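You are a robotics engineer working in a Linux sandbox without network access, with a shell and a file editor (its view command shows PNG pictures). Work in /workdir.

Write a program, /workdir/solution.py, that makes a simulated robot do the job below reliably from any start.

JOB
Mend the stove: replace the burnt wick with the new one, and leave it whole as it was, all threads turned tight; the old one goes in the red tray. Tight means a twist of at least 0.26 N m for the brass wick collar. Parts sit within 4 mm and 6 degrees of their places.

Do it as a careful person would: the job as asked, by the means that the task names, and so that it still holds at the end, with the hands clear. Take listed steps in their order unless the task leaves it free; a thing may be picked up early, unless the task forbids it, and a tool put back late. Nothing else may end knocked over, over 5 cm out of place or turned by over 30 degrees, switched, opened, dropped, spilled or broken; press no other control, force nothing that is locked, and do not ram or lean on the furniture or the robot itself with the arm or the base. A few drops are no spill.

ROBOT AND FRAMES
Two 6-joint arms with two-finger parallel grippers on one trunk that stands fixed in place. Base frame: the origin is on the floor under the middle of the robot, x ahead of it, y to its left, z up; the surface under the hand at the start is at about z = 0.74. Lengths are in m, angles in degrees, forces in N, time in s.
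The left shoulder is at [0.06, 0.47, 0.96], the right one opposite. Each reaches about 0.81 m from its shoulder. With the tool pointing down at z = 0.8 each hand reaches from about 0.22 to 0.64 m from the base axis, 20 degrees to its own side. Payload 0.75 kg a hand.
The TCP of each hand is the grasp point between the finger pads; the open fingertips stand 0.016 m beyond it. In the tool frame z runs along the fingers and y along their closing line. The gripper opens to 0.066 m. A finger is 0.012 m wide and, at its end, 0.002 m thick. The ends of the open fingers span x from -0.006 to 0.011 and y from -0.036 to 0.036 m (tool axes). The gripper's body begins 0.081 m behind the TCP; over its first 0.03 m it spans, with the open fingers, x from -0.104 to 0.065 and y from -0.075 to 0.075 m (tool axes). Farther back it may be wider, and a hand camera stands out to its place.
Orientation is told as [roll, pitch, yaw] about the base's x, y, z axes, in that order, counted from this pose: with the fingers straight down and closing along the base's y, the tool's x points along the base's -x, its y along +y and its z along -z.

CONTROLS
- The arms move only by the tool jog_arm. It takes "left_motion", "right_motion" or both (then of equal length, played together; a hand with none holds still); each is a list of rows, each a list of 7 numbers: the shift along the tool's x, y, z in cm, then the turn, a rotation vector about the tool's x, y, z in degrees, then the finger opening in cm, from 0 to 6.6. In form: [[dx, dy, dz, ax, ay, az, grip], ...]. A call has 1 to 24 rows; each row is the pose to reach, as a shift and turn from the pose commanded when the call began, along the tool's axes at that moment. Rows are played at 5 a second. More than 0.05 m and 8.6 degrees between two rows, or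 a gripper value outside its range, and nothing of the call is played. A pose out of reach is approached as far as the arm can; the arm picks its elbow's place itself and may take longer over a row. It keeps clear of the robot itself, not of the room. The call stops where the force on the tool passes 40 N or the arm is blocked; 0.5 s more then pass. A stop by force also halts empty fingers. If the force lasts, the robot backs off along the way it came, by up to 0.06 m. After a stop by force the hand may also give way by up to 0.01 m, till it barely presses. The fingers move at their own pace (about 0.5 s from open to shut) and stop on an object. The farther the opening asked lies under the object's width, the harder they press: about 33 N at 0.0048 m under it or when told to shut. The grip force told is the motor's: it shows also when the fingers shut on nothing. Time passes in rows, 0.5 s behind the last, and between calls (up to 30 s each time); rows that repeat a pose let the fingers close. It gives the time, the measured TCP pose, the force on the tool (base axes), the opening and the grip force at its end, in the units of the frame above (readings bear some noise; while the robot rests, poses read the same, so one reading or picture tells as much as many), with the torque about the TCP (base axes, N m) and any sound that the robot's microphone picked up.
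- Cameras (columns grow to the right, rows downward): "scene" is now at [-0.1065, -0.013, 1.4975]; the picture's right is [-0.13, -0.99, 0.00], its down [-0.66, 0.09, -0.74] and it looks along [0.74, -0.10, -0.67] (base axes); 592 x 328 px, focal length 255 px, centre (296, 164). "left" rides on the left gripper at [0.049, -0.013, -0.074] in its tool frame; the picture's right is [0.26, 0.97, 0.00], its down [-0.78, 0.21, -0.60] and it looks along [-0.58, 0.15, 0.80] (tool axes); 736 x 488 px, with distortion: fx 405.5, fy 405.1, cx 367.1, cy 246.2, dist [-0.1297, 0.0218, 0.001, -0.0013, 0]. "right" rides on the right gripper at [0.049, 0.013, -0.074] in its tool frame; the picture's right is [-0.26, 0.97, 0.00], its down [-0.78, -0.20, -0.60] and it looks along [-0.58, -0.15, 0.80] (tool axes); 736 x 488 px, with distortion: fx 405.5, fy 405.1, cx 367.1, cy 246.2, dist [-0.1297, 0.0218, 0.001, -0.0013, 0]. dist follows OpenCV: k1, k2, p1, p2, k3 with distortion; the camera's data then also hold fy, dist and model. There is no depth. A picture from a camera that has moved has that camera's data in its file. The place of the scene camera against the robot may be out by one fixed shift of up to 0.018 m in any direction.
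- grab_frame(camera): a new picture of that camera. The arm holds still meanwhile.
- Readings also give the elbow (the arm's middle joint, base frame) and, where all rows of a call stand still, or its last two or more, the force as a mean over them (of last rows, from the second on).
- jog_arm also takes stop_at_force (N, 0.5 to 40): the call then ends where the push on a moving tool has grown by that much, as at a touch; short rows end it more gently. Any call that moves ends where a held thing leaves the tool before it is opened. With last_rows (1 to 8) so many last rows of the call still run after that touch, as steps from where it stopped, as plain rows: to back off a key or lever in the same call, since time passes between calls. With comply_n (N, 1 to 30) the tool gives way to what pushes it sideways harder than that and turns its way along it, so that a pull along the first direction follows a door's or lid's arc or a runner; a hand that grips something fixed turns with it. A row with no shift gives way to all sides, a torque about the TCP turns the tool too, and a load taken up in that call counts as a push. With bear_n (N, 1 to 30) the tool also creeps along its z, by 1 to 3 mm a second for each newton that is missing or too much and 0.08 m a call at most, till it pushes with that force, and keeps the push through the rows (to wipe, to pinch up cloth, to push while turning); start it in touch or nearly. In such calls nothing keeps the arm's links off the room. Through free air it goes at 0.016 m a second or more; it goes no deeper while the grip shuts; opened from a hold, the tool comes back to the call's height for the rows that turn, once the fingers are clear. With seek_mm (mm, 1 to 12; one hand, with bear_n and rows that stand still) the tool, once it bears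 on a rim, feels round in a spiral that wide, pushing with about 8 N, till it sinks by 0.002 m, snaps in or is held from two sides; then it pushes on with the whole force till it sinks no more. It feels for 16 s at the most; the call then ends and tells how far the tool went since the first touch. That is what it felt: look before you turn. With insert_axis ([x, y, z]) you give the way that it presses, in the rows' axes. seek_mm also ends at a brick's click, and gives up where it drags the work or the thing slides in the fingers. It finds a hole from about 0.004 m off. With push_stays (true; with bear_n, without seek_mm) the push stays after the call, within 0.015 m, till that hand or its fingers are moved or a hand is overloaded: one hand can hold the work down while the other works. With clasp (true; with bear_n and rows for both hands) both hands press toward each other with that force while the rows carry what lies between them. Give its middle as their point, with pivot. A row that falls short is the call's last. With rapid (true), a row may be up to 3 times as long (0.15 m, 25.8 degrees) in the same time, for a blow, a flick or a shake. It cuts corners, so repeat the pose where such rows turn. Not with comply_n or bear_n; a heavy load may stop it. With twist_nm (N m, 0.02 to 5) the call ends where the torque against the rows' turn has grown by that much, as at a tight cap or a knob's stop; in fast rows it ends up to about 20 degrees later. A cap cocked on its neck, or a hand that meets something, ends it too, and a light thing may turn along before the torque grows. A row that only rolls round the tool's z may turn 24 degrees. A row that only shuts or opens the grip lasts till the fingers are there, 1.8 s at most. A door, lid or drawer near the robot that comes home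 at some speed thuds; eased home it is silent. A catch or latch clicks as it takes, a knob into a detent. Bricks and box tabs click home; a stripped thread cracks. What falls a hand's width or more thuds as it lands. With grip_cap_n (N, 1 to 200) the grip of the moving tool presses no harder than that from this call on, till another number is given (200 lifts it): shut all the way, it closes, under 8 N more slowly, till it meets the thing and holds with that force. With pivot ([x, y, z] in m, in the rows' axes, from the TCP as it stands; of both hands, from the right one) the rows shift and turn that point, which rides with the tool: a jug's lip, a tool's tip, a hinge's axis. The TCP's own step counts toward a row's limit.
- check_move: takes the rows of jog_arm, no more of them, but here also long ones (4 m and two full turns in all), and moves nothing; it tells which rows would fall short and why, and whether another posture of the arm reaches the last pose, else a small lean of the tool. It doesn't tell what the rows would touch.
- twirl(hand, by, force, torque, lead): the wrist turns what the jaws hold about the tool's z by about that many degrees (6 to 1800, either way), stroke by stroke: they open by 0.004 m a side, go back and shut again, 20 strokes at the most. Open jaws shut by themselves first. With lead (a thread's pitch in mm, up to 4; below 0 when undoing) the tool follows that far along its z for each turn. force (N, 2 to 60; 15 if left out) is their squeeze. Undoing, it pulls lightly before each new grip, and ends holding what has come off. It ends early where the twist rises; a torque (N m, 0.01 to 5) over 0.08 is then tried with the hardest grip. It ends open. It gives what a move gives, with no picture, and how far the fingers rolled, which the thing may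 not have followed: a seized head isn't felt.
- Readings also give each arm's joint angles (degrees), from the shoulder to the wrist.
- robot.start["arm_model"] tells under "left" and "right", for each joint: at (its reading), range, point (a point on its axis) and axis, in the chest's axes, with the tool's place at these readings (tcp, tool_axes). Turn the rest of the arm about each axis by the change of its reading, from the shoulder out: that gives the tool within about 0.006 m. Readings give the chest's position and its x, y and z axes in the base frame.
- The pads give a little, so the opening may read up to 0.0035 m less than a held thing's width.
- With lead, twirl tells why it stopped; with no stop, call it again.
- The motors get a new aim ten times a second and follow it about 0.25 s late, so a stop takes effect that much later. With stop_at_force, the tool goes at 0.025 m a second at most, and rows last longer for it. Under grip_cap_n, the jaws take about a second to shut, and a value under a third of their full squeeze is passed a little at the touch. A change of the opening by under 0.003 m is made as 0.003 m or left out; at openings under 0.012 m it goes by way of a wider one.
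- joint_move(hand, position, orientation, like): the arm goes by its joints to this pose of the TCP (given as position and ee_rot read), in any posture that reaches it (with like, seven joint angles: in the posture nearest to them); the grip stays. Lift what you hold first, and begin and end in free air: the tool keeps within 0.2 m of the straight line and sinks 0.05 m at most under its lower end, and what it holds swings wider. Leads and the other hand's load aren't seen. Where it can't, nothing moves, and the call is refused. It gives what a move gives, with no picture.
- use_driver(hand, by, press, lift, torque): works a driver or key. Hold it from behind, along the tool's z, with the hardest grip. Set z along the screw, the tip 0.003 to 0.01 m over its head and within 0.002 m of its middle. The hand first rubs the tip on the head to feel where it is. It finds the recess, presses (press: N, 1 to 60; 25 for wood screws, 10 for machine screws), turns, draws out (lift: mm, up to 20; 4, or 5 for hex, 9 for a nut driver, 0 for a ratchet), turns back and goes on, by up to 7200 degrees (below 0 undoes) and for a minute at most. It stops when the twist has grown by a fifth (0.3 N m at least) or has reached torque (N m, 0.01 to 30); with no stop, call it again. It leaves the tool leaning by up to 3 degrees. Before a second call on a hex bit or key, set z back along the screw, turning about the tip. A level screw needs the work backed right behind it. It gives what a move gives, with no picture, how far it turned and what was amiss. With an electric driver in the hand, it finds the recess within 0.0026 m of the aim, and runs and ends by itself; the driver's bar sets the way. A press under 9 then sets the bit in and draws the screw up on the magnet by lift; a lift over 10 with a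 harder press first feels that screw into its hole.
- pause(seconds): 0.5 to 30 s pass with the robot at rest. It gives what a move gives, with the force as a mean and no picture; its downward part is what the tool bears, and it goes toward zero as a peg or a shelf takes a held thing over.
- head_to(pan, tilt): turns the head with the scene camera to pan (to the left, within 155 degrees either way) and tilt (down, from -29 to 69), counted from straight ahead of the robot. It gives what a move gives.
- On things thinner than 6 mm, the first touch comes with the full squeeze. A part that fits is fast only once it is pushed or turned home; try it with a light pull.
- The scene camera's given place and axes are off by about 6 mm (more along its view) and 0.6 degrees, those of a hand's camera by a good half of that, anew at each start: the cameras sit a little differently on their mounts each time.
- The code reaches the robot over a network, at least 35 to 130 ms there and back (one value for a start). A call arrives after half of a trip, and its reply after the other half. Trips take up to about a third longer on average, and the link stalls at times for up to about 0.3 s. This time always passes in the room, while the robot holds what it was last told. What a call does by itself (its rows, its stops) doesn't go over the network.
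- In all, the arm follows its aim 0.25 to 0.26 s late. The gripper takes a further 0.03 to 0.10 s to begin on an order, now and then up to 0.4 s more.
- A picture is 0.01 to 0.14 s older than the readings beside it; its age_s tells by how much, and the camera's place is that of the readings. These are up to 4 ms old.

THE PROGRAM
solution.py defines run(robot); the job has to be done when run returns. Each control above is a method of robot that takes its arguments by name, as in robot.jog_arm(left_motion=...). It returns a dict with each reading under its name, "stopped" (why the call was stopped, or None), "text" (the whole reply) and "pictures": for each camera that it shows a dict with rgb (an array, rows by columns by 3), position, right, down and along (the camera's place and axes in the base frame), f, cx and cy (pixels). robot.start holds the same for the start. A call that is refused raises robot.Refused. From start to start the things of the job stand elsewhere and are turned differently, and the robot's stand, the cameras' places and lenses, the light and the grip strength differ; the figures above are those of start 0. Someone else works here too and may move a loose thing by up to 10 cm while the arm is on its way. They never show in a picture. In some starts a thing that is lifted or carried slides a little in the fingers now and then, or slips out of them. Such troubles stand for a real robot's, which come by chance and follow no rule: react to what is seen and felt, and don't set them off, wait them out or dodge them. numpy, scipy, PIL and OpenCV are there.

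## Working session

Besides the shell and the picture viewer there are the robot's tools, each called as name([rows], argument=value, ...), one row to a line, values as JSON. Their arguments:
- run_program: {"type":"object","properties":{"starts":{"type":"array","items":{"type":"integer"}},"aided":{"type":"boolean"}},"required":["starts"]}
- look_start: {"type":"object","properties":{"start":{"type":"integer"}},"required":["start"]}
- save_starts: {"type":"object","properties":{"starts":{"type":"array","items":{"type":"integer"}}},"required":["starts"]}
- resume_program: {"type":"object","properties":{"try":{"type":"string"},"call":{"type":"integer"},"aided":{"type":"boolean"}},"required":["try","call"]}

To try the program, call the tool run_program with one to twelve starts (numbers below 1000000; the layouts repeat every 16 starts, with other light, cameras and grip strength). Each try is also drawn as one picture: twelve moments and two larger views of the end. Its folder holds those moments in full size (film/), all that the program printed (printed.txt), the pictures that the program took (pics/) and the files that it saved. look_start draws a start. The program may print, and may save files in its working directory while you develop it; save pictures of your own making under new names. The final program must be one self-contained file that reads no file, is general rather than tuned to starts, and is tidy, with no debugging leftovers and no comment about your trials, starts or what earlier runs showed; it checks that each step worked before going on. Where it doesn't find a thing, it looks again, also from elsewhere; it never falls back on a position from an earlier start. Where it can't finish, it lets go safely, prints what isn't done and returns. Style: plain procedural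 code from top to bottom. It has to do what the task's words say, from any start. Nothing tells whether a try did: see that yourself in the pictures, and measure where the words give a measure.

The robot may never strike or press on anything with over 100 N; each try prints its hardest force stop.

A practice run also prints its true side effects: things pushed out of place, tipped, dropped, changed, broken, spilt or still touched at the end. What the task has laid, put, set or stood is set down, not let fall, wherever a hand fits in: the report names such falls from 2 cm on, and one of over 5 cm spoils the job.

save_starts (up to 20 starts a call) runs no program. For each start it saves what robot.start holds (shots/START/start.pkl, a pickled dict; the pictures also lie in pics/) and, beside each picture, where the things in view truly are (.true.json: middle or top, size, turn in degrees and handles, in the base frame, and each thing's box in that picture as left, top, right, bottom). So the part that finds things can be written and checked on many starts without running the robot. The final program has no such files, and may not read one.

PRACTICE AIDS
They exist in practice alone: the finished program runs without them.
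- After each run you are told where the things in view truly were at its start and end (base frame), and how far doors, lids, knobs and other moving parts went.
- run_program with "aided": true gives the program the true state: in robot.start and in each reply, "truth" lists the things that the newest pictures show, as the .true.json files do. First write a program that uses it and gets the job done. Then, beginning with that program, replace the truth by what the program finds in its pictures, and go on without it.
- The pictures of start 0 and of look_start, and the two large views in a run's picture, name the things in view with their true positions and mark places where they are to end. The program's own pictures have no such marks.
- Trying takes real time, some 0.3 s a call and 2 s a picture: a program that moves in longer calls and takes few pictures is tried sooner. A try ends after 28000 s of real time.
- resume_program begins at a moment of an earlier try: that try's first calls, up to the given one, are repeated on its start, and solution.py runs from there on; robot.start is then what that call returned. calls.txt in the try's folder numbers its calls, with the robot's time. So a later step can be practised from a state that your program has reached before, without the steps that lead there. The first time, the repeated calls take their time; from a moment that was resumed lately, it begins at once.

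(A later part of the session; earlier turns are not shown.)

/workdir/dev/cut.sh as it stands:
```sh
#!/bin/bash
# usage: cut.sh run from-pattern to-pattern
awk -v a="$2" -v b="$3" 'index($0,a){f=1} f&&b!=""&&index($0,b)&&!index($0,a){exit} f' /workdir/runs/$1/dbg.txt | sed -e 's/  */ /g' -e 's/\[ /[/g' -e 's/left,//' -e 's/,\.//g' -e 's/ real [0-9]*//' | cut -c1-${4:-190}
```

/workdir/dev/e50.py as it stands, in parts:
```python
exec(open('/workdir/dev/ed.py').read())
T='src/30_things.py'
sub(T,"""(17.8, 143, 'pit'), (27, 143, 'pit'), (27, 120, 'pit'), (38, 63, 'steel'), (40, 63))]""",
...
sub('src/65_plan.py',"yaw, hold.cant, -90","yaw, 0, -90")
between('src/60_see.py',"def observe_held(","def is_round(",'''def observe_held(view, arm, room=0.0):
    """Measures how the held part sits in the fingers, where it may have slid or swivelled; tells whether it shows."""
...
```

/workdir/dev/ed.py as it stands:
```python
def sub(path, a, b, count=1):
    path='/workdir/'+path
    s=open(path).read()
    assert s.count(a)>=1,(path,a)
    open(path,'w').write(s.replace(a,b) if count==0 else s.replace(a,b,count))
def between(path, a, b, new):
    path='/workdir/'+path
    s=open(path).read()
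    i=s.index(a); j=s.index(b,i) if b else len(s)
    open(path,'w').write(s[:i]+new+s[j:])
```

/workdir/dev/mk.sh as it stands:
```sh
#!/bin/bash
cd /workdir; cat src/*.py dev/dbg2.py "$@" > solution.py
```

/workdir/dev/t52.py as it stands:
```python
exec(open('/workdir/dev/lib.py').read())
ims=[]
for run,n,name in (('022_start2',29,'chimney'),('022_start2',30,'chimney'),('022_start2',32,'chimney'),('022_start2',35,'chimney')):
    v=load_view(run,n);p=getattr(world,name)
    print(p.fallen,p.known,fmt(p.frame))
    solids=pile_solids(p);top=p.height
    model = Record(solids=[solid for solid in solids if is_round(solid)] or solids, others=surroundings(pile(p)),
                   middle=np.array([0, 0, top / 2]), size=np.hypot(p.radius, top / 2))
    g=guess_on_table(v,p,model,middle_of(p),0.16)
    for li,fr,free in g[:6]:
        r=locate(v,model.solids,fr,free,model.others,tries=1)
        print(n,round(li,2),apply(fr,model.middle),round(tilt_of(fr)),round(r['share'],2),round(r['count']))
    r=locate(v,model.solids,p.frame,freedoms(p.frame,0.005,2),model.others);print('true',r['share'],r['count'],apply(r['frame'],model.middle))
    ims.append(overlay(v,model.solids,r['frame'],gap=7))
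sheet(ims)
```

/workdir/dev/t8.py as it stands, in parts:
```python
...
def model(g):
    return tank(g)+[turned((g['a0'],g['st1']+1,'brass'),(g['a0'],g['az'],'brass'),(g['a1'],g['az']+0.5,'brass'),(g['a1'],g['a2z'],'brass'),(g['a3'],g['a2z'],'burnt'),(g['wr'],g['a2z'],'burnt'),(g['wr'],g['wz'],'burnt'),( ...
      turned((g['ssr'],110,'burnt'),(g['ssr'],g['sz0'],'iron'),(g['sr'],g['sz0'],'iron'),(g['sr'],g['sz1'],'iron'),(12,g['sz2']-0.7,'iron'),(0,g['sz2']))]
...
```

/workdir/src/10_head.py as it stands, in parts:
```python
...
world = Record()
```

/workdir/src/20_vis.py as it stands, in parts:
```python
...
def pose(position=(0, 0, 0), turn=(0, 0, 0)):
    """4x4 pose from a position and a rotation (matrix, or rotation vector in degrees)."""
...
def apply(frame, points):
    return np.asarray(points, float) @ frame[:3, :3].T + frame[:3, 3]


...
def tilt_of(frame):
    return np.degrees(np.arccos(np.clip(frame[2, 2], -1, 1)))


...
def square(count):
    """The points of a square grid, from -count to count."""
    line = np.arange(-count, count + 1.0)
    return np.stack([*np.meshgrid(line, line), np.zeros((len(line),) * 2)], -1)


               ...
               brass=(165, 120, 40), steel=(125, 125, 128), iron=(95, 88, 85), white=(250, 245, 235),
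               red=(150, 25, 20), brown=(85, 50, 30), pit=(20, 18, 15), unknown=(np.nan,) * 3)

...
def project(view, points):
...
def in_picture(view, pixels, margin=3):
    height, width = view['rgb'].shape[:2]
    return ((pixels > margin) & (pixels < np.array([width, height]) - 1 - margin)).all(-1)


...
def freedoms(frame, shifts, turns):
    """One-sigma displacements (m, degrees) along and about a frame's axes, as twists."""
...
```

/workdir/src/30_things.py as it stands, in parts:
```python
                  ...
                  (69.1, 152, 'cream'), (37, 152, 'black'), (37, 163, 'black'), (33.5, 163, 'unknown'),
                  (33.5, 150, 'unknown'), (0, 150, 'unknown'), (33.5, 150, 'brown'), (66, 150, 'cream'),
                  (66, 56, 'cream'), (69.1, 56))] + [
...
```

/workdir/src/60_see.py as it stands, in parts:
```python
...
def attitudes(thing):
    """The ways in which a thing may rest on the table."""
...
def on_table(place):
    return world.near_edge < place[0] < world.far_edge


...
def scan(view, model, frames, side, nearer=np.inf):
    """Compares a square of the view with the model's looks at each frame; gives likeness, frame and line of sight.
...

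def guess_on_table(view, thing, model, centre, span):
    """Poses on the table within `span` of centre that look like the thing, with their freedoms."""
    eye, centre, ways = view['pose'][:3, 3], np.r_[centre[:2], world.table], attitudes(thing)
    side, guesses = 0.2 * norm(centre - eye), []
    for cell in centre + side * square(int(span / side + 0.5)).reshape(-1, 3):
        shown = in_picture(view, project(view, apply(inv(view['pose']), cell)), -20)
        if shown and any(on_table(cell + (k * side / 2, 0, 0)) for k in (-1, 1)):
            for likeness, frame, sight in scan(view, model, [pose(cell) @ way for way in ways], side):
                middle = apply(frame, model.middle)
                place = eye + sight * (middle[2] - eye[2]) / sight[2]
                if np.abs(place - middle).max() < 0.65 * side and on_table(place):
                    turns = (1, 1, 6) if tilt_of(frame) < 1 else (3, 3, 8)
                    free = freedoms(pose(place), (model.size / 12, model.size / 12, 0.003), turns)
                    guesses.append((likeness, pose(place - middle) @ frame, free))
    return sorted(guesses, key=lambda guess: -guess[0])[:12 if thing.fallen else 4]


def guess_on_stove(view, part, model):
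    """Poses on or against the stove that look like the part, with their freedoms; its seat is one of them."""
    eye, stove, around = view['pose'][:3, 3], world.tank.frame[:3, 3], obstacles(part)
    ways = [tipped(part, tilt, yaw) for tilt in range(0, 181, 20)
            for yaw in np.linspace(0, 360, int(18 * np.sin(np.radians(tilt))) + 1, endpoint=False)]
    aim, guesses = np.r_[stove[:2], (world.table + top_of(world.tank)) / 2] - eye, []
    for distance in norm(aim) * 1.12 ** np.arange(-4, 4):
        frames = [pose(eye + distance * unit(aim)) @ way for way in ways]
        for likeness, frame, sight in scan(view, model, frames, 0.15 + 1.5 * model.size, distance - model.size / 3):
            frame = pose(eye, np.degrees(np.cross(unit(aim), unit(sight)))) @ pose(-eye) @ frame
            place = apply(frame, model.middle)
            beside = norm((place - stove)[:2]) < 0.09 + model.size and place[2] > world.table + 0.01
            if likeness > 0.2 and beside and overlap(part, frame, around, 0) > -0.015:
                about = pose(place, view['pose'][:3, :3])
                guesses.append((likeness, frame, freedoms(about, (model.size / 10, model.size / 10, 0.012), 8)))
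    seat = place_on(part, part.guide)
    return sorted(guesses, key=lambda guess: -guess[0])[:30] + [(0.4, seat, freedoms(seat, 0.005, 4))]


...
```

View /workdir/pics/m.png

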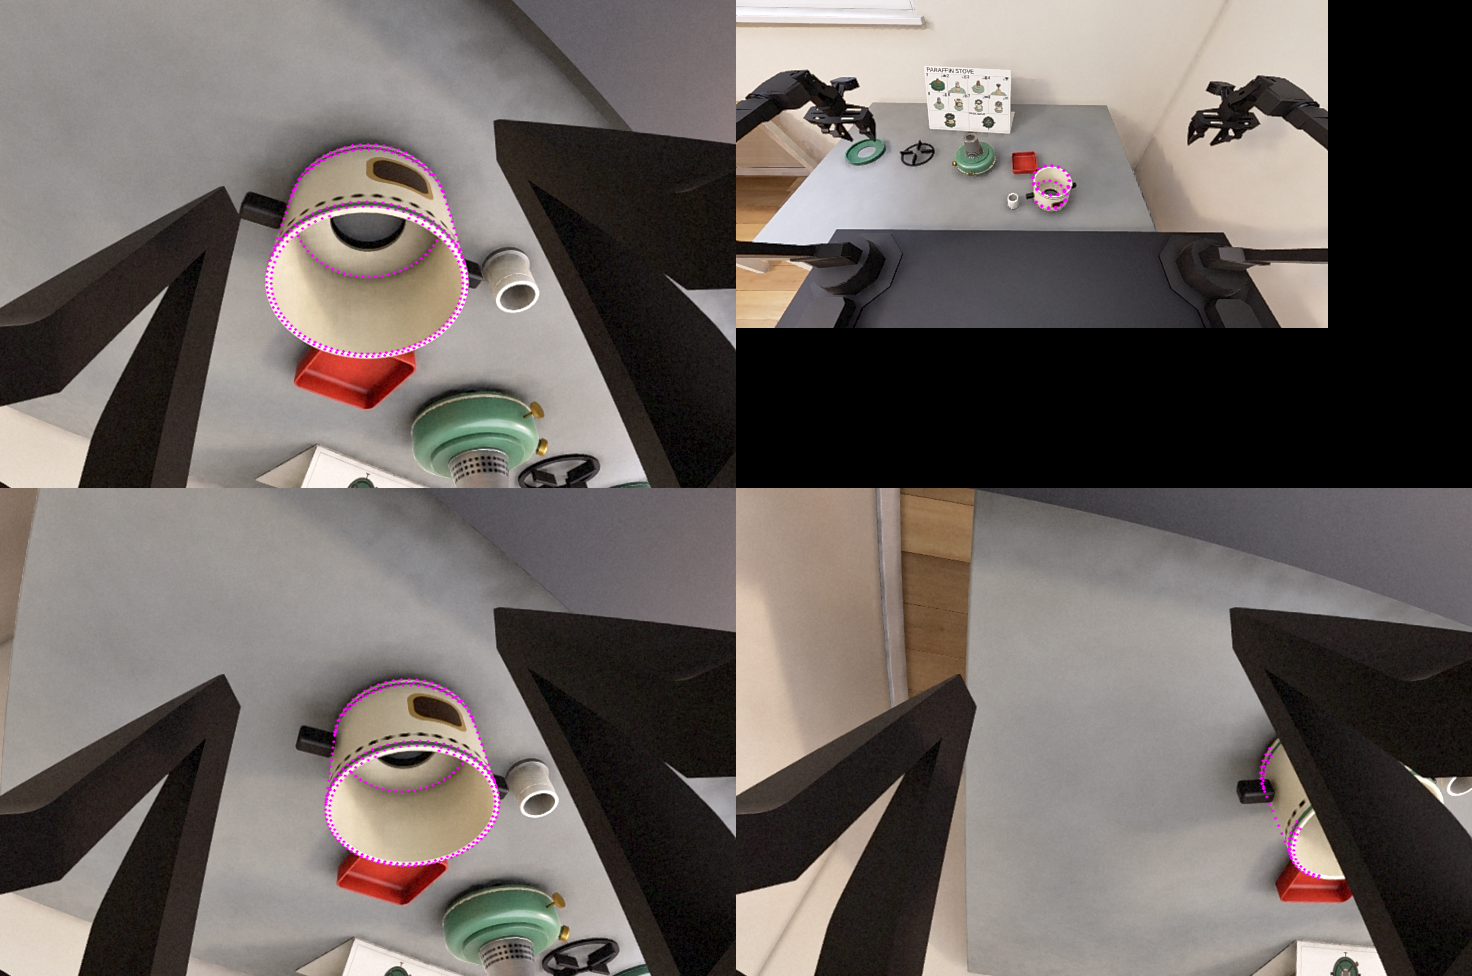

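```bash
cd /workdir && export OMP_NUM_THREADS=1 OPENBLAS_NUM_THREADS=1 && cat > dev/e51.py <<'E'
exec(open('/workdir/dev/ed.py').read())
sub('src/30_things.py',"(33.5, 150, 'brown'), (66, 150, 'cream')","(33.5, 150, 'beige'), (66, 150, 'cream')")
sub('src/20_vis.py',"red=(150, 25, 20), brown=(85, 50, 30), pit","red=(150, 25, 20), brown=(85, 50, 30), beige=(135, 128, 108), pit")
between('src/60_see.py',"def guess_on_table(","def guess_on_stove(",'''def guess_on_table(view, thing, model, centre, span):
    """Poses on the table within `span` of centre that look like the thing, with their freedoms."""
    eye, centre, ways = view['pose'][:3, 3], np.r_[centre[:2], world.table], attitudes(thing)
    side, upright, lying, upturned = 0.2 * norm(centre - eye), [], [], []
    for cell in centre + side * square(int(span / side + 0.5)).reshape(-1, 3):
        shown = in_picture(view, project(view, apply(inv(view['pose']), cell)), -20)
        if shown and any(on_table(cell + (k * side / 2, 0, 0)) for k in (-1, 1)):
            for likeness, frame, sight in scan(view, model, [pose(cell) @ way for way in ways], side):
                middle = apply(frame, model.middle)
                place = eye + sight * (middle[2] - eye[2]) / sight[2]
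                if np.abs(place - middle).max() < 0.65 * side and on_table(place):
                    kind = (upright, lying, upturned)[round(tilt_of(frame) / 90)]
                    turns = (1, 1, 6) if kind is upright else (3, 3, 8)
                    free = freedoms(pose(place), (model.size / 12, model.size / 12, 0.003), turns)
                    kind.append((likeness, pose(place - middle) @ frame, free))
    return likeliest(upright, 4) + likeliest(lying, 9) + likeliest(upturned, 4)


''')
sub('src/60_see.py',"def guess_on_table(",'''def likeliest(guesses, count):
    return sorted(guesses, key=lambda guess: -guess[0])[:count]


def guess_on_table(''')
sub('src/60_see.py',"sorted(guesses, key=lambda guess: -guess[0])[:30] + [","likeliest(guesses, 30) + [")
E
python dev/e51.py; sed -i 's/for li,fr,free in g\[:6\]/for li,fr,free in g[-4:]/' dev/t52.py; python dev/t52.py
```

```text
True False [361.6 -77.  845.7] [-177.3  -27.    -0.2]
29 0.31 [ 0.3699 -0.0699  0.7934] 180 0.56 167
29 0.28 [ 0.3945 -0.1597  0.7934] 180 0.02 4
29 0.19 [ 0.3028 -0.107   0.7934] 180 0.08 23
29 0.16 [ 0.3987 -0.0326  0.7934] 180 0.08 21
true 0.5603185625122836 165.85429450363594 [ 0.3633 -0.076   0.793 ]
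True False [361.6 -77.  845.7] [-177.3  -27.    -0.2]
30 0.29 [ 0.3515 -0.0758  0.7934] 180 0.37 24
30 0.29 [ 0.2859 -0.1178  0.7934] 180 0.03 2
30 0.28 [0.3338 0.0136 0.7934] 180 0.1 6
30 0.21 [ 0.3739 -0.1919  0.7934] 180 0.0 0
true 0.2917458039162316 16.04601921539274 [ 0.3624 -0.0764  0.7924]
True False [361.6 -77.  845.7] [-177.3  -27.    -0.2]
32 0.35 [ 0.3941 -0.1481  0.7934] 180 0.02 4
32 0.26 [ 0.3531 -0.0831  0.7934] 180 0.6 161
32 0.22 [ 0.3149 -0.1415  0.7934] 180 0.1 24
32 0.21 [ 0.2973 -0.0831  0.7934] 180 0.08 19
true 0.6116616269185089 163.31365438724188 [ 0.3628 -0.0759  0.7933]
True False [361.6 -77.  845.7] [-177.3  -27.    -0.2]
35 0.42 [ 0.3939 -0.2144  0.809 ] 90 0.06 14
35 0.4 [ 0.3981 -0.2066  0.809 ] 90 0.04 10
35 0.4 [ 0.3956 -0.1897  0.809 ] 90 0.06 11
35 0.37 [ 0.3939 -0.2144  0.809 ] 90 0.01 3
true 0.49753865673734765 32.3400126879276 [ 0.3617 -0.0764  0.7931]
```

```bash
cd /workdir && bash dev/mk.sh
```

```text
(no output)
```

run_program(starts=[4,5,6,7,8,9,10,11,12,13,14,15], aided=true)

```text
start 4: the program ran to its end; ended at 1145 s after 527 calls; force stops 0; side effects: none; picture: runs/023_start4/film.png
truly, at the start (base frame, m): new wick middle [0.459, 0.044, 0.763], turned -76.0 degrees; flame spreader middle [0.55, 0.3, 0.86], turned -90.0 degrees; burner cone middle [0.55, 0.3, 0.844], turned -90.0 degrees; stove chimney middle [0.55, 0.3, 0.85], turned -90.0 degrees; stove top plate middle [0.55, 0.3, 0.902], turned -90.0 degrees; iron pan rest middle [0.55, 0.3, 0.913], turned -90.0 degrees; stove scrap top [0.604, -0.051, 0.744], turned -88.0 degrees; paraffin stove tank middle [0.539, 0.301, 0.799], turned -90.0 degrees; red tray middle [0.604, -0.051, 0.755], turned -88.0 degrees
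truly, at the end (base frame, m): new wick middle [0.405, 0.213, 0.763], turned -78.0 degrees; flame spreader middle [0.549, 0.299, 0.86], turned -93.0 degrees; burner cone middle [0.549, 0.3, 0.844], turned -94.0 degrees; stove chimney middle [0.55, 0.299, 0.85], turned -91.0 degrees; stove top plate middle [0.55, 0.298, 0.902], turned -88.0 degrees; iron pan rest middle [0.551, 0.298, 0.913], turned -94.0 degrees; burnt wick middle [0.597, -0.057, 0.767], turned -155.0 degrees; stove scrap top [0.604, -0.051, 0.744], turned -88.0 degrees; paraffin stove tank middle [0.537, 0.301, 0.799], turned -95.0 degrees
Trying again: the right hand cannot reach [ 0.605 -0.054  0.788].
Trying again: the wick collar did not go down into its place.
Trying again: the top plate did not go down into its place.
The stove is mended.

start 5: the program ran to its end; ended at 887 s after 424 calls; force stops 0; side effects: none; picture: runs/023_start5/film.png
truly, at the start (base frame, m): new wick middle [0.387, 0.225, 0.763], turned 14.0 degrees; flame spreader middle [0.55, 0.3, 0.86], turned -90.0 degrees; burner cone middle [0.55, 0.3, 0.844], turned -90.0 degrees; stove chimney middle [0.55, 0.3, 0.85], turned -90.0 degrees; stove top plate middle [0.55, 0.3, 0.902], turned -90.0 degrees; iron pan rest middle [0.55, 0.3, 0.913], turned -90.0 degrees; stove scrap top [0.547, 0.028, 0.744], turned 112.0 degrees; red tray middle [0.547, 0.028, 0.755], turned 112.0 degrees; paraffin stove tank middle [0.538, 0.301, 0.799], turned -90.0 degrees
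truly, at the end (base frame, m): flame spreader middle [0.546, 0.296, 0.86], turned -94.0 degrees; burner cone middle [0.546, 0.297, 0.844], turned -128.0 degrees; stove chimney middle [0.546, 0.297, 0.85], turned -93.0 degrees; stove top plate middle [0.547, 0.297, 0.902], turned -93.0 degrees; iron pan rest middle [0.546, 0.297, 0.913], turned -94.0 degrees; burnt wick middle [0.543, 0.028, 0.767], turned -110.0 degrees; stove scrap top [0.547, 0.028, 0.744], turned 112.0 degrees; paraffin stove tank middle [0.535, 0.299, 0.799], turned -94.0 degrees
Trying again: the burner cone slipped out of the fingers.
The stove is mended.

start 6: the program ran to its end; ended at 886 s after 425 calls; force stops 0; side effects: none; picture: runs/023_start6/film.png
truly, at the start (base frame, m): new wick middle [0.599, 0.053, 0.763], turned 166.0 degrees; burner cone middle [0.55, 0.2, 0.844], turned -90.0 degrees; stove chimney middle [0.55, 0.2, 0.85], turned -90.0 degrees; stove top plate middle [0.55, 0.2, 0.902], turned -90.0 degrees; iron pan rest middle [0.55, 0.2, 0.913], turned -90.0 degrees; stove scrap top [0.536, -0.078, 0.744], turned -57.0 degrees; paraffin stove tank middle [0.538, 0.201, 0.799], turned -90.0 degrees; red tray middle [0.536, -0.078, 0.755], turned -57.0 degrees
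truly, at the end (base frame, m): flame spreader middle [0.546, 0.198, 0.86], turned -97.0 degrees; burner cone middle [0.546, 0.196, 0.844], turned -93.0 degrees; stove chimney middle [0.547, 0.196, 0.85], turned -95.0 degrees; stove top plate middle [0.548, 0.197, 0.902], turned -94.0 degrees; iron pan rest middle [0.549, 0.197, 0.913], turned -94.0 degrees; burnt wick middle [0.523, -0.065, 0.767], turned -76.0 degrees; stove scrap top [0.536, -0.078, 0.744], turned -57.0 degrees; paraffin stove tank middle [0.534, 0.199, 0.799], turned -95.0 degrees
Trying again: the left hand cannot reach [0.533 0.215 0.877].
The stove is mended.

start 7: the program ran to its end; ended at 63 s after 23 calls; force stops 0; side effects: none; picture: runs/023_start7/film.png
truly, at the start (base frame, m): new wick middle [0.387, 0.021, 0.763], turned 65.0 degrees; burner cone middle [0.55, 0.25, 0.844], turned -90.0 degrees; stove chimney middle [0.55, 0.25, 0.85], turned -90.0 degrees; stove top plate middle [0.55, 0.25, 0.902], turned -90.0 degrees; iron pan rest middle [0.55, 0.25, 0.913], turned -90.0 degrees; stove scrap top [0.575, -0.007, 0.744], turned 57.0 degrees; paraffin stove tank middle [0.538, 0.251, 0.799], turned -90.0 degrees; red tray middle [0.575, -0.007, 0.755], turned 57.0 degrees
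truly, at the end (base frame, m): new wick middle [0.387, 0.021, 0.763], turned 65.0 degrees; flame spreader middle [0.55, 0.25, 0.86], turned -90.0 degrees; burner cone middle [0.55, 0.25, 0.844], turned -90.0 degrees; stove chimney middle [0.55, 0.25, 0.85], turned -90.0 degrees; stove top plate middle [0.55, 0.25, 0.902], turned -90.0 degrees; iron pan rest middle [0.55, 0.25, 0.913], turned -90.0 degrees; stove scrap top [0.575, -0.007, 0.744], turned 57.0 degrees; paraffin stove tank middle [0.538, 0.251, 0.799], turned -90.0 degrees
Stopped: the left arm could not be calibrated on the stove.
Not done: taking the stove apart, putting the burnt wick in the red tray, fitting the new wick, screwing the collar tight, putting the stove together.

start 8: the program ran to its end; ended at 856 s after 421 calls; force stops 0; side effects: none; picture: runs/023_start8/film.png
truly, at the start (base frame, m): new wick middle [0.348, 0.071, 0.763], turned -36.0 degrees; flame spreader middle [0.55, 0.3, 0.86], turned -90.0 degrees; burner cone middle [0.55, 0.3, 0.844], turned -90.0 degrees; stove chimney middle [0.55, 0.3, 0.85], turned -90.0 degrees; stove top plate middle [0.55, 0.3, 0.902], turned -90.0 degrees; iron pan rest middle [0.55, 0.3, 0.913], turned -90.0 degrees; stove scrap top [0.552, 0.035, 0.744], turned -113.0 degrees; red tray middle [0.552, 0.035, 0.755], turned -113.0 degrees; paraffin stove tank middle [0.539, 0.301, 0.799], turned -90.0 degrees
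truly, at the end (base frame, m): flame spreader middle [0.55, 0.3, 0.86], turned -90.0 degrees; burner cone middle [0.549, 0.301, 0.844], turned -91.0 degrees; stove chimney middle [0.55, 0.299, 0.85], turned -90.0 degrees; stove top plate middle [0.55, 0.3, 0.902], turned -89.0 degrees; iron pan rest middle [0.55, 0.298, 0.913], turned -91.0 degrees; burnt wick middle [0.552, 0.035, 0.767], turned -108.0 degrees; stove scrap top [0.552, 0.034, 0.744], turned -113.0 degrees; paraffin stove tank middle [0.538, 0.301, 0.799], turned -91.0 degrees
The stove is mended.

start 9: the program ran to its end; ended at 908 s after 443 calls; force stops 0; side effects: none; picture: runs/023_start9/film.png
truly, at the start (base frame, m): new wick middle [0.398, 0.026, 0.763], turned 147.0 degrees; flame spreader middle [0.55, 0.2, 0.86], turned -90.0 degrees; burner cone middle [0.55, 0.2, 0.844], turned -90.0 degrees; stove chimney middle [0.55, 0.2, 0.85], turned -90.0 degrees; stove top plate middle [0.55, 0.2, 0.902], turned -90.0 degrees; iron pan rest middle [0.55, 0.2, 0.913], turned -90.0 degrees; stove scrap top [0.581, 0.015, 0.744], turned 88.0 degrees; paraffin stove tank middle [0.539, 0.201, 0.799], turned -90.0 degrees; red tray middle [0.581, 0.015, 0.755], turned 88.0 degrees
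truly, at the end (base frame, m): flame spreader middle [0.548, 0.198, 0.86], turned -92.0 degrees; burner cone middle [0.548, 0.198, 0.844], turned -89.0 degrees; stove chimney middle [0.549, 0.198, 0.85], turned -90.0 degrees; stove top plate middle [0.549, 0.2, 0.902], turned -90.0 degrees; iron pan rest middle [0.548, 0.201, 0.913], turned -90.0 degrees; burnt wick middle [0.577, 0.011, 0.767], turned -95.0 degrees; stove scrap top [0.58, 0.015, 0.744], turned 88.0 degrees; paraffin stove tank middle [0.536, 0.2, 0.799], turned -92.0 degrees
Trying again: the pan rest is not where it should be.
Trying again: the chimney is not where it should be.
The stove is mended.

start 10: the program ran to its end; ended at 833 s after 411 calls; force stops 0; side effects: none; picture: runs/023_start10/film.png
truly, at the start (base frame, m): new wick middle [0.398, -0.048, 0.763], turned 166.0 degrees; burner cone middle [0.55, 0.25, 0.844], turned -90.0 degrees; stove chimney middle [0.55, 0.25, 0.85], turned -90.0 degrees; stove top plate middle [0.55, 0.25, 0.902], turned -90.0 degrees; iron pan rest middle [0.55, 0.25, 0.913], turned -90.0 degrees; stove scrap top [0.527, -0.009, 0.744], turned -120.0 degrees; paraffin stove tank middle [0.539, 0.251, 0.799], turned -90.0 degrees; red tray middle [0.527, -0.009, 0.755], turned -120.0 degrees
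truly, at the end (base frame, m): flame spreader middle [0.548, 0.25, 0.86], turned -91.0 degrees; burner cone middle [0.547, 0.25, 0.844], turned -90.0 degrees; stove chimney middle [0.548, 0.249, 0.85], turned -91.0 degrees; stove top plate middle [0.549, 0.251, 0.902], turned -92.0 degrees; iron pan rest middle [0.549, 0.251, 0.913], turned -90.0 degrees; burnt wick middle [0.529, -0.011, 0.767], turned -112.0 degrees; stove scrap top [0.527, -0.01, 0.744], turned -120.0 degrees; paraffin stove tank middle [0.537, 0.251, 0.799], turned -91.0 degrees
The stove is mended.

start 11: the program ran to its end; ended at 1043 s after 515 calls; force stops 0; side effects: none; picture: runs/023_start11/film.png
truly, at the start (base frame, m): new wick middle [0.413, -0.036, 0.763], turned -50.0 degrees; flame spreader middle [0.55, 0.2, 0.86], turned -90.0 degrees; burner cone middle [0.55, 0.2, 0.844], turned -90.0 degrees; stove chimney middle [0.55, 0.2, 0.85], turned -90.0 degrees; stove top plate middle [0.55, 0.2, 0.902], turned -90.0 degrees; iron pan rest middle [0.55, 0.2, 0.913], turned -90.0 degrees; stove scrap top [0.583, -0.153, 0.744], turned -79.0 degrees; red tray middle [0.583, -0.153, 0.755], turned -79.0 degrees; paraffin stove tank middle [0.539, 0.201, 0.799], turned -90.0 degrees
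truly, at the end (base frame, m): flame spreader middle [0.544, 0.196, 0.86], turned -94.0 degrees; burner cone middle [0.545, 0.196, 0.844], turned -91.0 degrees; stove chimney middle [0.544, 0.195, 0.85], turned -95.0 degrees; stove top plate middle [0.544, 0.195, 0.902], turned -95.0 degrees; iron pan rest middle [0.545, 0.196, 0.913], turned -96.0 degrees; burnt wick middle [0.582, -0.154, 0.767], turned -149.0 degrees; stove scrap top [0.583, -0.153, 0.744], turned -79.0 degrees; paraffin stove tank middle [0.531, 0.198, 0.799], turned -97.0 degrees
Trying again: the left hand met something on its way in.
The stove is mended.

start 12: the program ran to its end; ended at 553 s after 264 calls; force stops 29, the hardest at 51 N; side effects: stove tank was pushed out of place; picture: runs/023_start12/film.png
truly, at the start (base frame, m): new wick middle [0.529, -0.108, 0.763], turned -30.0 degrees; flame spreader middle [0.55, 0.15, 0.86], turned -90.0 degrees; burner cone middle [0.55, 0.15, 0.844], turned -90.0 degrees; stove chimney middle [0.55, 0.15, 0.85], turned -90.0 degrees; stove top plate middle [0.55, 0.15, 0.902], turned -90.0 degrees; iron pan rest middle [0.55, 0.15, 0.913], turned -90.0 degrees; stove scrap top [0.373, -0.14, 0.744], turned 45.0 degrees; red tray middle [0.373, -0.14, 0.755], turned 45.0 degrees; paraffin stove tank middle [0.538, 0.151, 0.799], turned -90.0 degrees
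truly, at the end (base frame, m): new wick middle [0.529, -0.108, 0.763], turned -30.0 degrees; flame spreader middle [0.37, 0.268, 0.755], turned -116.0 degrees; burner cone middle [0.469, 0.33, 0.781], turned -78.0 degrees; stove chimney middle [0.409, 0.554, 0.794], turned -32.0 degrees; stove top plate middle [0.63, 0.63, 0.75], turned -36.0 degrees; iron pan rest middle [0.607, 0.418, 0.754], turned -51.0 degrees; brass wick collar middle [0.397, 0.165, 0.835], turned -27.0 degrees; burnt wick middle [0.397, 0.165, 0.838], turned -106.0 degrees; stove scrap top [0.373, -0.14, 0.744], turned 45.0 degrees; paraffin stove tank middle [0.387, 0.17, 0.799], turned -108.0 degrees
Trying again: the wick collar slipped out of the fingers.
Trying again: the left arm was stopped on its way.
Trying again: the left arm was stopped on its way.
Trying again: the left arm was stopped on its way.
Trying again: the left arm was stopped on its way.
Trying again: the left arm was stopped on its way.
Trying again: the left arm was stopped on its way.
Trying again: the left arm was stopped on its way.
Trying again: the left arm was stopped on its way.
Trying again: the left arm was stopped on its way.
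Trying again: the left arm was stopped on its way.
Trying again: the left arm was stopped on its way.
Trying again: the left arm was stopped on its way.
Trying again: the left arm was stopped on its way.
Trying again: the left arm was stopped on its way.
Trying again: the left arm was stopped on its way.
Trying again: the left arm was stopped on its way.
Trying again: the left arm was stopped on its way.
Trying again: the left arm was stopped on its way.
Trying again: the left arm was stopped on its way.
Trying again: the left arm was stopped on its way.
Trying again: the left arm was stopped on its way.
Trying again: the left arm was stopped on its way.
Trying again: the left arm was stopped on its way.
Trying again: the left arm was stopped on its way.
Trying again: the left arm was stopped on its way.
Trying again: the left arm was stopped on its way.
Trying again: the left arm was stopped on its way.
Trying again: the left arm was stopped on its way.
Stopped: the wick collar could not be brought to its place.
While putting a part aside: the left arm was stopped on its way.
Not done: taking the stove apart, putting the burnt wick in the red tray, fitting the new wick, screwing the collar tight, putting the stove together.

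start 13: the program ran to its end; ended at 862 s after 415 calls; force stops 0; side effects: none; picture: runs/023_start13/film.png
truly, at the start (base frame, m): new wick middle [0.582, 0.096, 0.763], turned 59.0 degrees; flame spreader middle [0.55, 0.25, 0.86], turned -90.0 degrees; burner cone middle [0.55, 0.25, 0.844], turned -90.0 degrees; stove chimney middle [0.55, 0.25, 0.85], turned -90.0 degrees; stove top plate middle [0.55, 0.25, 0.902], turned -90.0 degrees; iron pan rest middle [0.55, 0.25, 0.913], turned -90.0 degrees; stove scrap top [0.377, 0.055, 0.744], turned -91.0 degrees; red tray middle [0.377, 0.055, 0.755], turned -91.0 degrees; paraffin stove tank middle [0.538, 0.251, 0.799], turned -90.0 degrees
truly, at the end (base frame, m): flame spreader middle [0.549, 0.249, 0.86], turned -90.0 degrees; burner cone middle [0.548, 0.25, 0.844], turned -90.0 degrees; stove chimney middle [0.549, 0.25, 0.85], turned -92.0 degrees; stove top plate middle [0.548, 0.25, 0.902], turned -94.0 degrees; iron pan rest middle [0.549, 0.251, 0.913], turned -92.0 degrees; burnt wick middle [0.379, 0.052, 0.767], turned -119.0 degrees; stove scrap top [0.378, 0.055, 0.744], turned -91.0 degrees; paraffin stove tank middle [0.537, 0.25, 0.799], turned -91.0 degrees
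The stove is mended.

start 14: the program ran to its end; ended at 895 s after 430 calls; force stops 0; side effects: none; picture: runs/023_start14/film.png
truly, at the start (base frame, m): new wick middle [0.506, 0.081, 0.763], turned -32.0 degrees; stove chimney middle [0.55, 0.3, 0.85], turned -90.0 degrees; stove top plate middle [0.55, 0.3, 0.902], turned -90.0 degrees; iron pan rest middle [0.55, 0.3, 0.913], turned -90.0 degrees; stove scrap top [0.351, 0.054, 0.744], turned -48.0 degrees; paraffin stove tank middle [0.538, 0.301, 0.799], turned -90.0 degrees
truly, at the end (base frame, m): flame spreader middle [0.548, 0.299, 0.86], turned -91.0 degrees; burner cone middle [0.549, 0.299, 0.844], turned -93.0 degrees; stove chimney middle [0.55, 0.298, 0.85], turned -90.0 degrees; stove top plate middle [0.551, 0.298, 0.902], turned -89.0 degrees; iron pan rest middle [0.552, 0.299, 0.913], turned -91.0 degrees; burnt wick middle [0.352, 0.049, 0.767], turned -129.0 degrees; stove scrap top [0.352, 0.053, 0.744], turned -48.0 degrees; paraffin stove tank middle [0.537, 0.3, 0.799], turned -92.0 degrees
The stove is mended.

start 15: the program ran to its end; ended at 1026 s after 510 calls; force stops 0; side effects: none; picture: runs/023_start15/film.png
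truly, at the start (base frame, m): new wick middle [0.612, 0.061, 0.763], turned -50.0 degrees; flame spreader middle [0.6, 0.25, 0.86], turned -90.0 degrees; burner cone middle [0.6, 0.25, 0.844], turned -90.0 degrees; stove chimney middle [0.6, 0.25, 0.85], turned -90.0 degrees; stove top plate middle [0.6, 0.25, 0.902], turned -90.0 degrees; iron pan rest middle [0.6, 0.25, 0.913], turned -90.0 degrees; stove scrap top [0.388, 0.103, 0.744], turned 79.0 degrees; red tray middle [0.388, 0.103, 0.755], turned 79.0 degrees; paraffin stove tank middle [0.589, 0.251, 0.799], turned -90.0 degrees
truly, at the end (base frame, m): flame spreader middle [0.599, 0.25, 0.86], turned -93.0 degrees; burner cone middle [0.6, 0.251, 0.844], turned -96.0 degrees; stove chimney middle [0.6, 0.25, 0.85], turned -95.0 degrees; stove top plate middle [0.601, 0.25, 0.902], turned -96.0 degrees; iron pan rest middle [0.602, 0.25, 0.913], turned -94.0 degrees; burnt wick middle [0.387, 0.096, 0.767], turned -82.0 degrees; stove scrap top [0.39, 0.1, 0.744], turned 79.0 degrees; paraffin stove tank middle [0.587, 0.253, 0.799], turned -94.0 degrees
Trying again: the chimney slipped out of the fingers.
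Trying again: the fingers did not close on the wick collar as they should.
The stove is mended.
```

```bash
cd /workdir && bash dev/cut.sh 023_start4 'bring(burnt wick' 'run_collar_down' 200 | grep -v -E '^ *(settle|press|set_fingers|move|let_go|sight_st|solve_cal)' | head -150
```

```text
bring(burnt wick,red tray) [call 176 t 388]
 plan_pick(burnt wick,red tray) -> left top lean 10 world lean 10 q [19. 33. 83. 0. 53. 5.] cpu 36
 pick_up(burnt wick,hold) [call 176 t 388]
 travel(.) -> calls 1 p=[547.1 297.9 897.3] err=[0.1 0.4 -0.7] 0.2deg F=[-2.5, 0.9, 0.3] Tz=-0.01 gap=58.6 q6=4.6
 look 34 left call 178
 observe(.,tank) -> True sh 0.62 n 246 moved [-0.9 1.2 1.6] [-0.1 -0.1 0. ] at [549.2 297.5 742.3] tilt 0.2 yaw -89.7 truth d=[10. -3. -25.] tilt 0 yaw -90.0
 observe(.,burnt wick) -> True sh 0.82 n 122 moved [0.6 -0.1 -2.2] [-0.1 0. -0. ] at [549.6 297.6 815.2] tilt 0.2 yaw -89.7 truth d=[1. -2. 0.] tilt 0 yaw -91.0
 come_in(.) [call 178 t 395]
 lift_off(left) [call 182 t 404]
 set_down(.) [call 183 t 408]
 travel(.) -> calls 2 p=[329.4 4.8 798.4] err=[-1.6 -1.2 0.1] 0.2deg F=[-0.3, 1.2, 0.0] Tz=0.01 gap=38.4 q6=5.9
 look 35 left call 186
 observe_held(.,left) -> True at [328.8 6.6 761.3] tilt 0.4 last sh 0.86 n 128 moved [0.4 0.1 0.5] [0.2 -0.1 -0. ] at [328.8 6.6 761.3] tilt 0.4 yaw -129.3 truth d=[2. -5. 1.] tilt 0 yaw -132.0
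 lower(.,0.0) [call 186 t 416]
 lower(.,0.0) -> True
 look 36 left call 192
 observe(.,burnt wick) -> True sh 0.80 n 127 moved [0. -2.6 -0.2] [0. -0. 0.] at [330.1 5. 740.5] tilt 0.1 yaw -129.2 truth d=[1. -4. 1.] tilt 0 yaw -131.0
 plan_pick(burnt wick,red tray) -> right top lean 30 world lean 30 q [60. 38. 96. -0. 16. 0.] cpu 40
 pick_up(right,burnt wick,hold) [call 192 t 426]
 travel(.) -> calls 1 p=[360.8 501.3 1048.8] err=[0.7 1.3 -1.1] 0.3deg F=[0.8, 1.1, -0.1] Tz=-0.04 gap=65.5 q6=-3.0
 travel(right) -> calls 1 p=[362.7 -248.8 841.5] err=[-0.3 -0.6 -1.3] 0.2deg F=[0.6, -0.9, 0.3] Tz=0.04 gap=66.0 q6=3.1
 look 37 right call 195
 calibrate_mount(right) -> [52.7 16.2 -79.2] [-25.8 -33.4 100.6]
 travel(right) -> calls 1 p=[356.6 84.9 966.1] err=[-1.3 -0.3 0.8] 0.2deg F=[-1.1, -3.2, -1.0] Tz=-0.06 gap=66.0 q6=5.3
 look 38 right call 197
 travel(right) -> calls 1 p=[422. 152. 825.] err=[-1.1 1.1 2.5] 0.6deg F=[2.9, 5.3, -0.6] Tz=-0.03 gap=66.0 q6=6.7
 look 39 right call 199
 travel(right) -> calls 1 p=[488.8 -9.5 896.6] err=[0.3 -0.3 -1.3] 0.2deg F=[2.7, 1.5, -0.5] Tz=0.0 gap=66.0 q6=-61.9
 look 40 right call 201
 travel(right) -> calls 1 p=[320.2 -12.1 814.6] err=[-0.7 -1.1 -1.8] 0.2deg F=[0.5, 1.3, -1.2] Tz=-0.03 gap=58.1 q6=-1.4
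 look 41 right call 203
 observe(.,burnt wick) -> True sh 0.86 n 126 moved [-2.2 1.3 -2. ] [0.3 -0.3 0. ] at [328. 6.4 738.6] tilt 0.5 yaw -129.2 truth d=[-1. -3. -1.] tilt 0 yaw -131.0
 come_in(right) [call 203 t 454]
 lift_off(right) [call 208 t 465]
 set_down(right,red tray) [call 209 t 468]
 travel(right) -> calls 1 p=[583.2 -81.1 858.5] err=[1.3 -0.6 2. ] 0.5deg F=[2.0, 2.1, 0.1] Tz=0.0 gap=38.2 q6=-0.0
 look 42 right call 211
 observe_held(.,right) -> True at [581.1 -83.1 819.5] tilt 1.0 last sh 0.83 n 146 moved [-0.1 -0. 1. ] [-0.1 -0.5 -0. ] at [581.1 -83.1 819.5] tilt 1.0 yaw -152.8 truth d=[-1. -6. -1.] tilt 0 yaw -155
 observe(.,red tray) -> True sh 0.92 n 41 moved [-2. 7.6 -1. ] [-0.1 -0. 1.4] at [601.6 -56.8 739.7] tilt 0.1 yaw -87.3 truth d=[-2. -6. -0.] tilt 0 yaw -88.0
 travel(right) -> calls 1 p=[603.1 -56.7 801. ] err=[-0.2 -1.3 -1.7] 0.3deg F=[-2.5, -2.0, 0.0] Tz=0.04 gap=38.2 q6=-1.2
 look 43 right call 213
 observe_held(.,right) -> True at [600.5 -58.6 762.3] tilt 1.3 last sh 0.89 n 63 moved [-0.6 -0.3 0.3] [-0.3 0.3 -0. ] at [600.5 -58.6 762.3] tilt 1.3 yaw -151.6 truth d=[-1. -6. 0.] tilt 1 yaw -154.0
 observe(.,red tray) -> True sh 0.76 n 50 moved [2.2 0.5 -1.2] [-0.1 -0.2 -0.4] at [603.8 -56.3 739.4] tilt 0.3 yaw -87.7 truth d=[-0. -5. -1.] tilt 0 yaw -88.0
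 lower(right,0.0) [call 213 t 475]
 !! move(right) the right hand cannot reach [0.605 -0.054 0.788]
 set_down(right,red tray) [call 213 t 475]
 travel(right) -> calls 1 p=[570.4 -79.8 851.2] err=[-2.4 -0.9 -2.9] 0.5deg F=[-2.5, -2.1, -0.6] Tz=0.01 gap=38.2 q6=1.5
 look 44 right call 215
 observe_held(.,right) -> True at [567.4 -81.6 812.3] tilt 0.3 last sh 0.85 n 151 moved [0.6 0.3 -0.3] [0.3 -0.3 0. ] at [567.4 -81.6 812.3] tilt 0.3 yaw -153.3 truth d=[-2. -6. -1.] tilt 1 yaw -155.0
 observe(.,red tray) -> True sh 0.74 n 40 moved [0.1 0.7 -1.2] [-0. -0.1 -0.2] at [601.7 -56. 739.5] tilt 0.1 yaw -87.5 truth d=[-2. -5. -1.] tilt 0 yaw -88.0
 travel(right) -> calls 1 p=[595.2 -61.7 798.7] err=[-1.2 -1. -3.9] 0.4deg F=[-0.7, -1.3, -0.4] Tz=0.0 gap=38.2 q6=1.5
 look 45 right call 217
 observe_held(.,right) -> True at [591.4 -64.5 760.1] tilt 0.9 last sh 0.88 n 62 moved [-0.7 -0.3 0.3] [-0.4 0.3 -0. ] at [591.4 -64.5 760.1] tilt 0.9 yaw -153.2 truth d=[-1. -6. 0.] tilt 1 yaw -155.0
 observe(.,red tray) -> True sh 0.64 n 46 moved [-0.3 0.4 -1.2] [-0.1 -0.2 -0.3] at [601.3 -56.4 739.5] tilt 0.2 yaw -87.7 truth d=[-3. -5. -1.] tilt 0 yaw -88.0
 lower(right,0.0) [call 217 t 481]
 lower(right,0.0) -> True
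 look 46 right call 223
 observe(.,red tray) -> True sh 0.71 n 134 moved [1.9 0.6 -0.8] [-0.2 -0.2 -0.4] at [603.5 -56.3 739.9] tilt 0.3 yaw -87.7 truth d=[-1. -5. -0.] tilt 0 yaw -88.0
 observe(.,burnt wick) -> True sh 0.87 n 70 moved [0. 0.1 -0.1] [0. 0.1 -0. ] at [595.5 -62.2 743.8] tilt 0.2 yaw -153.5 truth d=[-2. -5. -0.] tilt 0 yaw -155.0
 in_place burnt wick red tray True [-8.2 -5.6 -0.1] [-0. 0.1 -65.8]
bring(new wick,tank) [call 223 t 492]
 plan_pick(new wick,tank) -> left top lean 10 world lean 10 q [48. 53. 61. 0. 55. 5.] cpu 44
 pick_up(new wick,hold) [call 223 t 492]
 travel(right) -> calls 1 p=[360.1 -498.8 1048.3] err=[0.2 1.3 -1.6] 0.3deg F=[1.9, 0.6, -0.7] Tz=-0.05 gap=66.0 q6=-5.0
 travel(.) -> calls 1 p=[451.8 40.2 821.9] err=[-1.6 1.9 1.1] 0.3deg F=[-4.0, 3.9, 0.5] Tz=0.03 gap=57.6 q6=4.9
 look 47 left call 226
 observe(.,new wick) -> True sh 0.71 n 113 moved [4.4 5.5 -0.1] [-0.1 -0.2 0. ] at [460.7 40.5 740.8] tilt 0.3 yaw -90.0 truth d=[2. -3. 1.] tilt 0 yaw -76.0
 come_in(.) [call 226 t 504]
 lift_off(left) [call 233 t 519]
 set_down(tank) [call 235 t 523]
 travel(.) -> calls 1 p=[554. 296.2 923.4] err=[1.1 0.3 4.1] 0.4deg F=[-2.0, 1.1, -0.9] Tz=-0.03 gap=38.4 q6=3.4
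 look 48 left call 237
 observe_held(.,left) -> True at [549.6 298.2 885.3] tilt 0.5 last sh 0.67 n 141 moved [-1.1 0.4 1. ] [-0. -0.2 -0. ] at [549.6 298.2 885.3] tilt 0.5 yaw -62.9 truth d=[0. -3. 1.] tilt 0 yaw -49.0
 observe(.,tank) -> True sh 0.86 n 83 moved [0.3 -0.2 2.3] [0.1 -0.1 -0. ] at [549.6 297.4 742.9] tilt 0.1 yaw -89.5 truth d=[11. -4. -25.] tilt 0 yaw -90.0
 lower(.,0.043) [call 237 t 528]
 lower(.,0.043) -> True
 look 49 left call 249
 observe(.,tank) -> True sh 0.69 n 281 moved [1.1 0.2 0.8] [0.3 -0.4 -0. ] at [550.6 297.9 741.4] tilt 0.5 yaw -89.5 truth d=[11. -3. -26.] tilt 0 yaw -90.0
 observe(.,new wick) -> True sh 0.80 n 144 moved [0.2 -0.2 -0.9] [-0.4 0.3 -0. ] at [550.1 297.2 815.6] tilt 0.2 yaw -62.9 truth d=[0. -3. 1.] tilt 0 yaw -49.0
 in_place new wick tank True [0. -0.3 -0.9] [-0.3 0.4 26.6]
bring(wick collar,tank) [call 249 t 551]
 plan_pick(wick collar,tank) -> left top lean 0 world lean 0 q [32. 21. 120. 0. 37. 5.] cpu 46
 pick_up(wick collar,hold) [call 249 t 551]
 travel(.) -> calls 1 p=[365.6 283. 822.5] err=[0.6 0.9 -2.6] 0.2deg F=[0.1, 0.2, -1.3] Tz=0.02 gap=64.3 q6=4.5
 look 50 left call 251
 observe(.,wick collar) -> True sh 0.79 n 200 moved [-0.4 0.2 -0.5] [0. 0. 0.] at [361.6 284. 740.6] tilt 0.3 yaw -97.0 truth d=[1. -4. 1.] tilt 0 yaw -103.0
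 come_in(.) [call 251 t 556]
 lift_off(left) [call 256 t 566]
 set_down(tank) [call 257 t 568]
 travel(.) -> calls 1 p=[551.4 296. 924. ] err=[-1.6 0.6 -1.6] 0.1deg F=[1.5, -0.3, -1.0] Tz=-0.04 gap=46.6 q6=0.2
 look 51 left call 259
 observe_held(.,left) -> True at [548.7 298.1 881.9] tilt 0.9 last sh 0.76 n 236 moved [-0. -0.1 0.6] [-0. -0.6 0. ] at [548.7 298.1 881.9] tilt 0.9 yaw -89.4 truth d=[0. -2. 1.] tilt 1 yaw -101.0
 observe(.,tank) -> True sh 0.75 n 131 moved [-0.4 -0.3 1.9] [-0. -0.5 0. ] at [550.4 297.6 742.6] tilt 0.5 yaw -89.5 truth d=[11. -3. -25.] tilt 0 yaw -90.0
 lower(.,0.039) [call 259 t 573]
 wiggle(.,0.004) [call 266 t 589]
 wiggle(.,0.006) [call 268 t 596]
 wiggle(.,0.008) [call 270 t 604]
 lower(.,0.039) -> False
 put_aside(left) [call 273 t 615]
 set_down(.) [call 273 t 615]
 travel(.) -> calls 1 p=[394.9 192.9 802.9] err=[2.2 -2.3 0.2] 0.4deg F=[2.0, -1.5, -0.1] Tz=0.01 gap=46.3 q6=4.7
 look 52 left call 275
 observe_held(.,left) -> True at [384.6 201.8 766.5] tilt 15.6 last sh 0.81 n 263 moved [2.6 -2.2 1.8] [-5.2 -6.1 0.1] at [384.6 201.8 766.5] tilt 15.6 yaw -104.2 truth d=[1. -4. 1.] tilt 15 yaw -119.
 lower(.,0.0) [call 275 t 619]
 lower(.,0.0) -> True
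 look 53 left call 281
 observe(.,wick collar) -> True sh 0.83 n 222 moved [3.5 -4.5 0.4] [0.2 0.1 -0. ] at [393.5 193.5 741.1] tilt 0.2 yaw -105.0 truth d=[1. -4. 2.] tilt 0 yaw -119.0
 !! set_down(tank) the wick collar did not go down into its place
 plan_pick(wick collar,tank) -> left top lean 0 world lean 0 q [40. 32. 101. 0. 46. 5.] cpu 50
 pick_up(wick collar,hold) [call 281 t 630]
 travel(.) -> calls 1 p=[395.9 191. 822.7] err=[-0. -0.3 -2.4] 0.1deg F=[0.5, -1.3, -0.4] Tz=0.02 gap=64.3 q6=5.2
 look 54 left call 283
 observe(.,wick collar) -> True sh 0.77 n 197 moved [0.6 -0.1 -0.2] [-0.1 0. 0. ] at [394.1 193.3 740.9] tilt 0.1 yaw -105.0 truth d=[1. -4. 1.] tilt 0 yaw -119.0
 come_in(.) [call 283 t 634]
 lift_off(left) [call 290 t 648]
 set_down(tank) [call 291 t 650]
 travel(.) -> calls 1 p=[551.8 297.1 926.6] err=[-1.2 0.8 0.9] 0.2deg F=[-3.8, 1.1, -2.6] Tz=0.01 gap=46.3 q6=0.2
 look 55 left call 293
 observe_held(.,left) -> True at [549.7 298.8 884.2] tilt 0.9 last sh 0.75 n 233 moved [0.7 0.5 0.5] [0.1 -0.6 -0.1] at [549.7 298.8 884.2] tilt 0.9 yaw -89.6 truth d=[0. -2. 2.] tilt 1 yaw -103.0
 observe(.,tank) -> True sh 0.50 n 91 moved [-1. -1.3 2. ] [-0.1 -0.4 0. ] at [549.8 296.6 742.7] tilt 0.4 yaw -89.5 truth d=[12. -4. -25.] tilt 0 yaw -90.0
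 lower(.,0.039) [call 293 t 654]
 lower(.,0.039) -> True
 look 56 left call 305
 observe(.,tank) -> True sh 0.55 n 284 moved [-0.1 -0.3 -0.4] [0.6 -0.2 -0. ] at [550.7 297.9 740.3] tilt 0.7 yaw -89.5 truth d=[13. -3. -27.] tilt 0 yaw -90.0
 observe(.,wick collar) -> True sh 0.90 n 202 moved [-0.1 -0.2 -0.1] [-0.6 0.5 0. ] at [550. 296.7 810.2] tilt 0.2 yaw -89.5 truth d=[0. -2. 1.] tilt 0 yaw -103.0
 in_place wick collar tank True [-0.3 -0.4 -0.1] [-0.5 0.5 -0. ]
```

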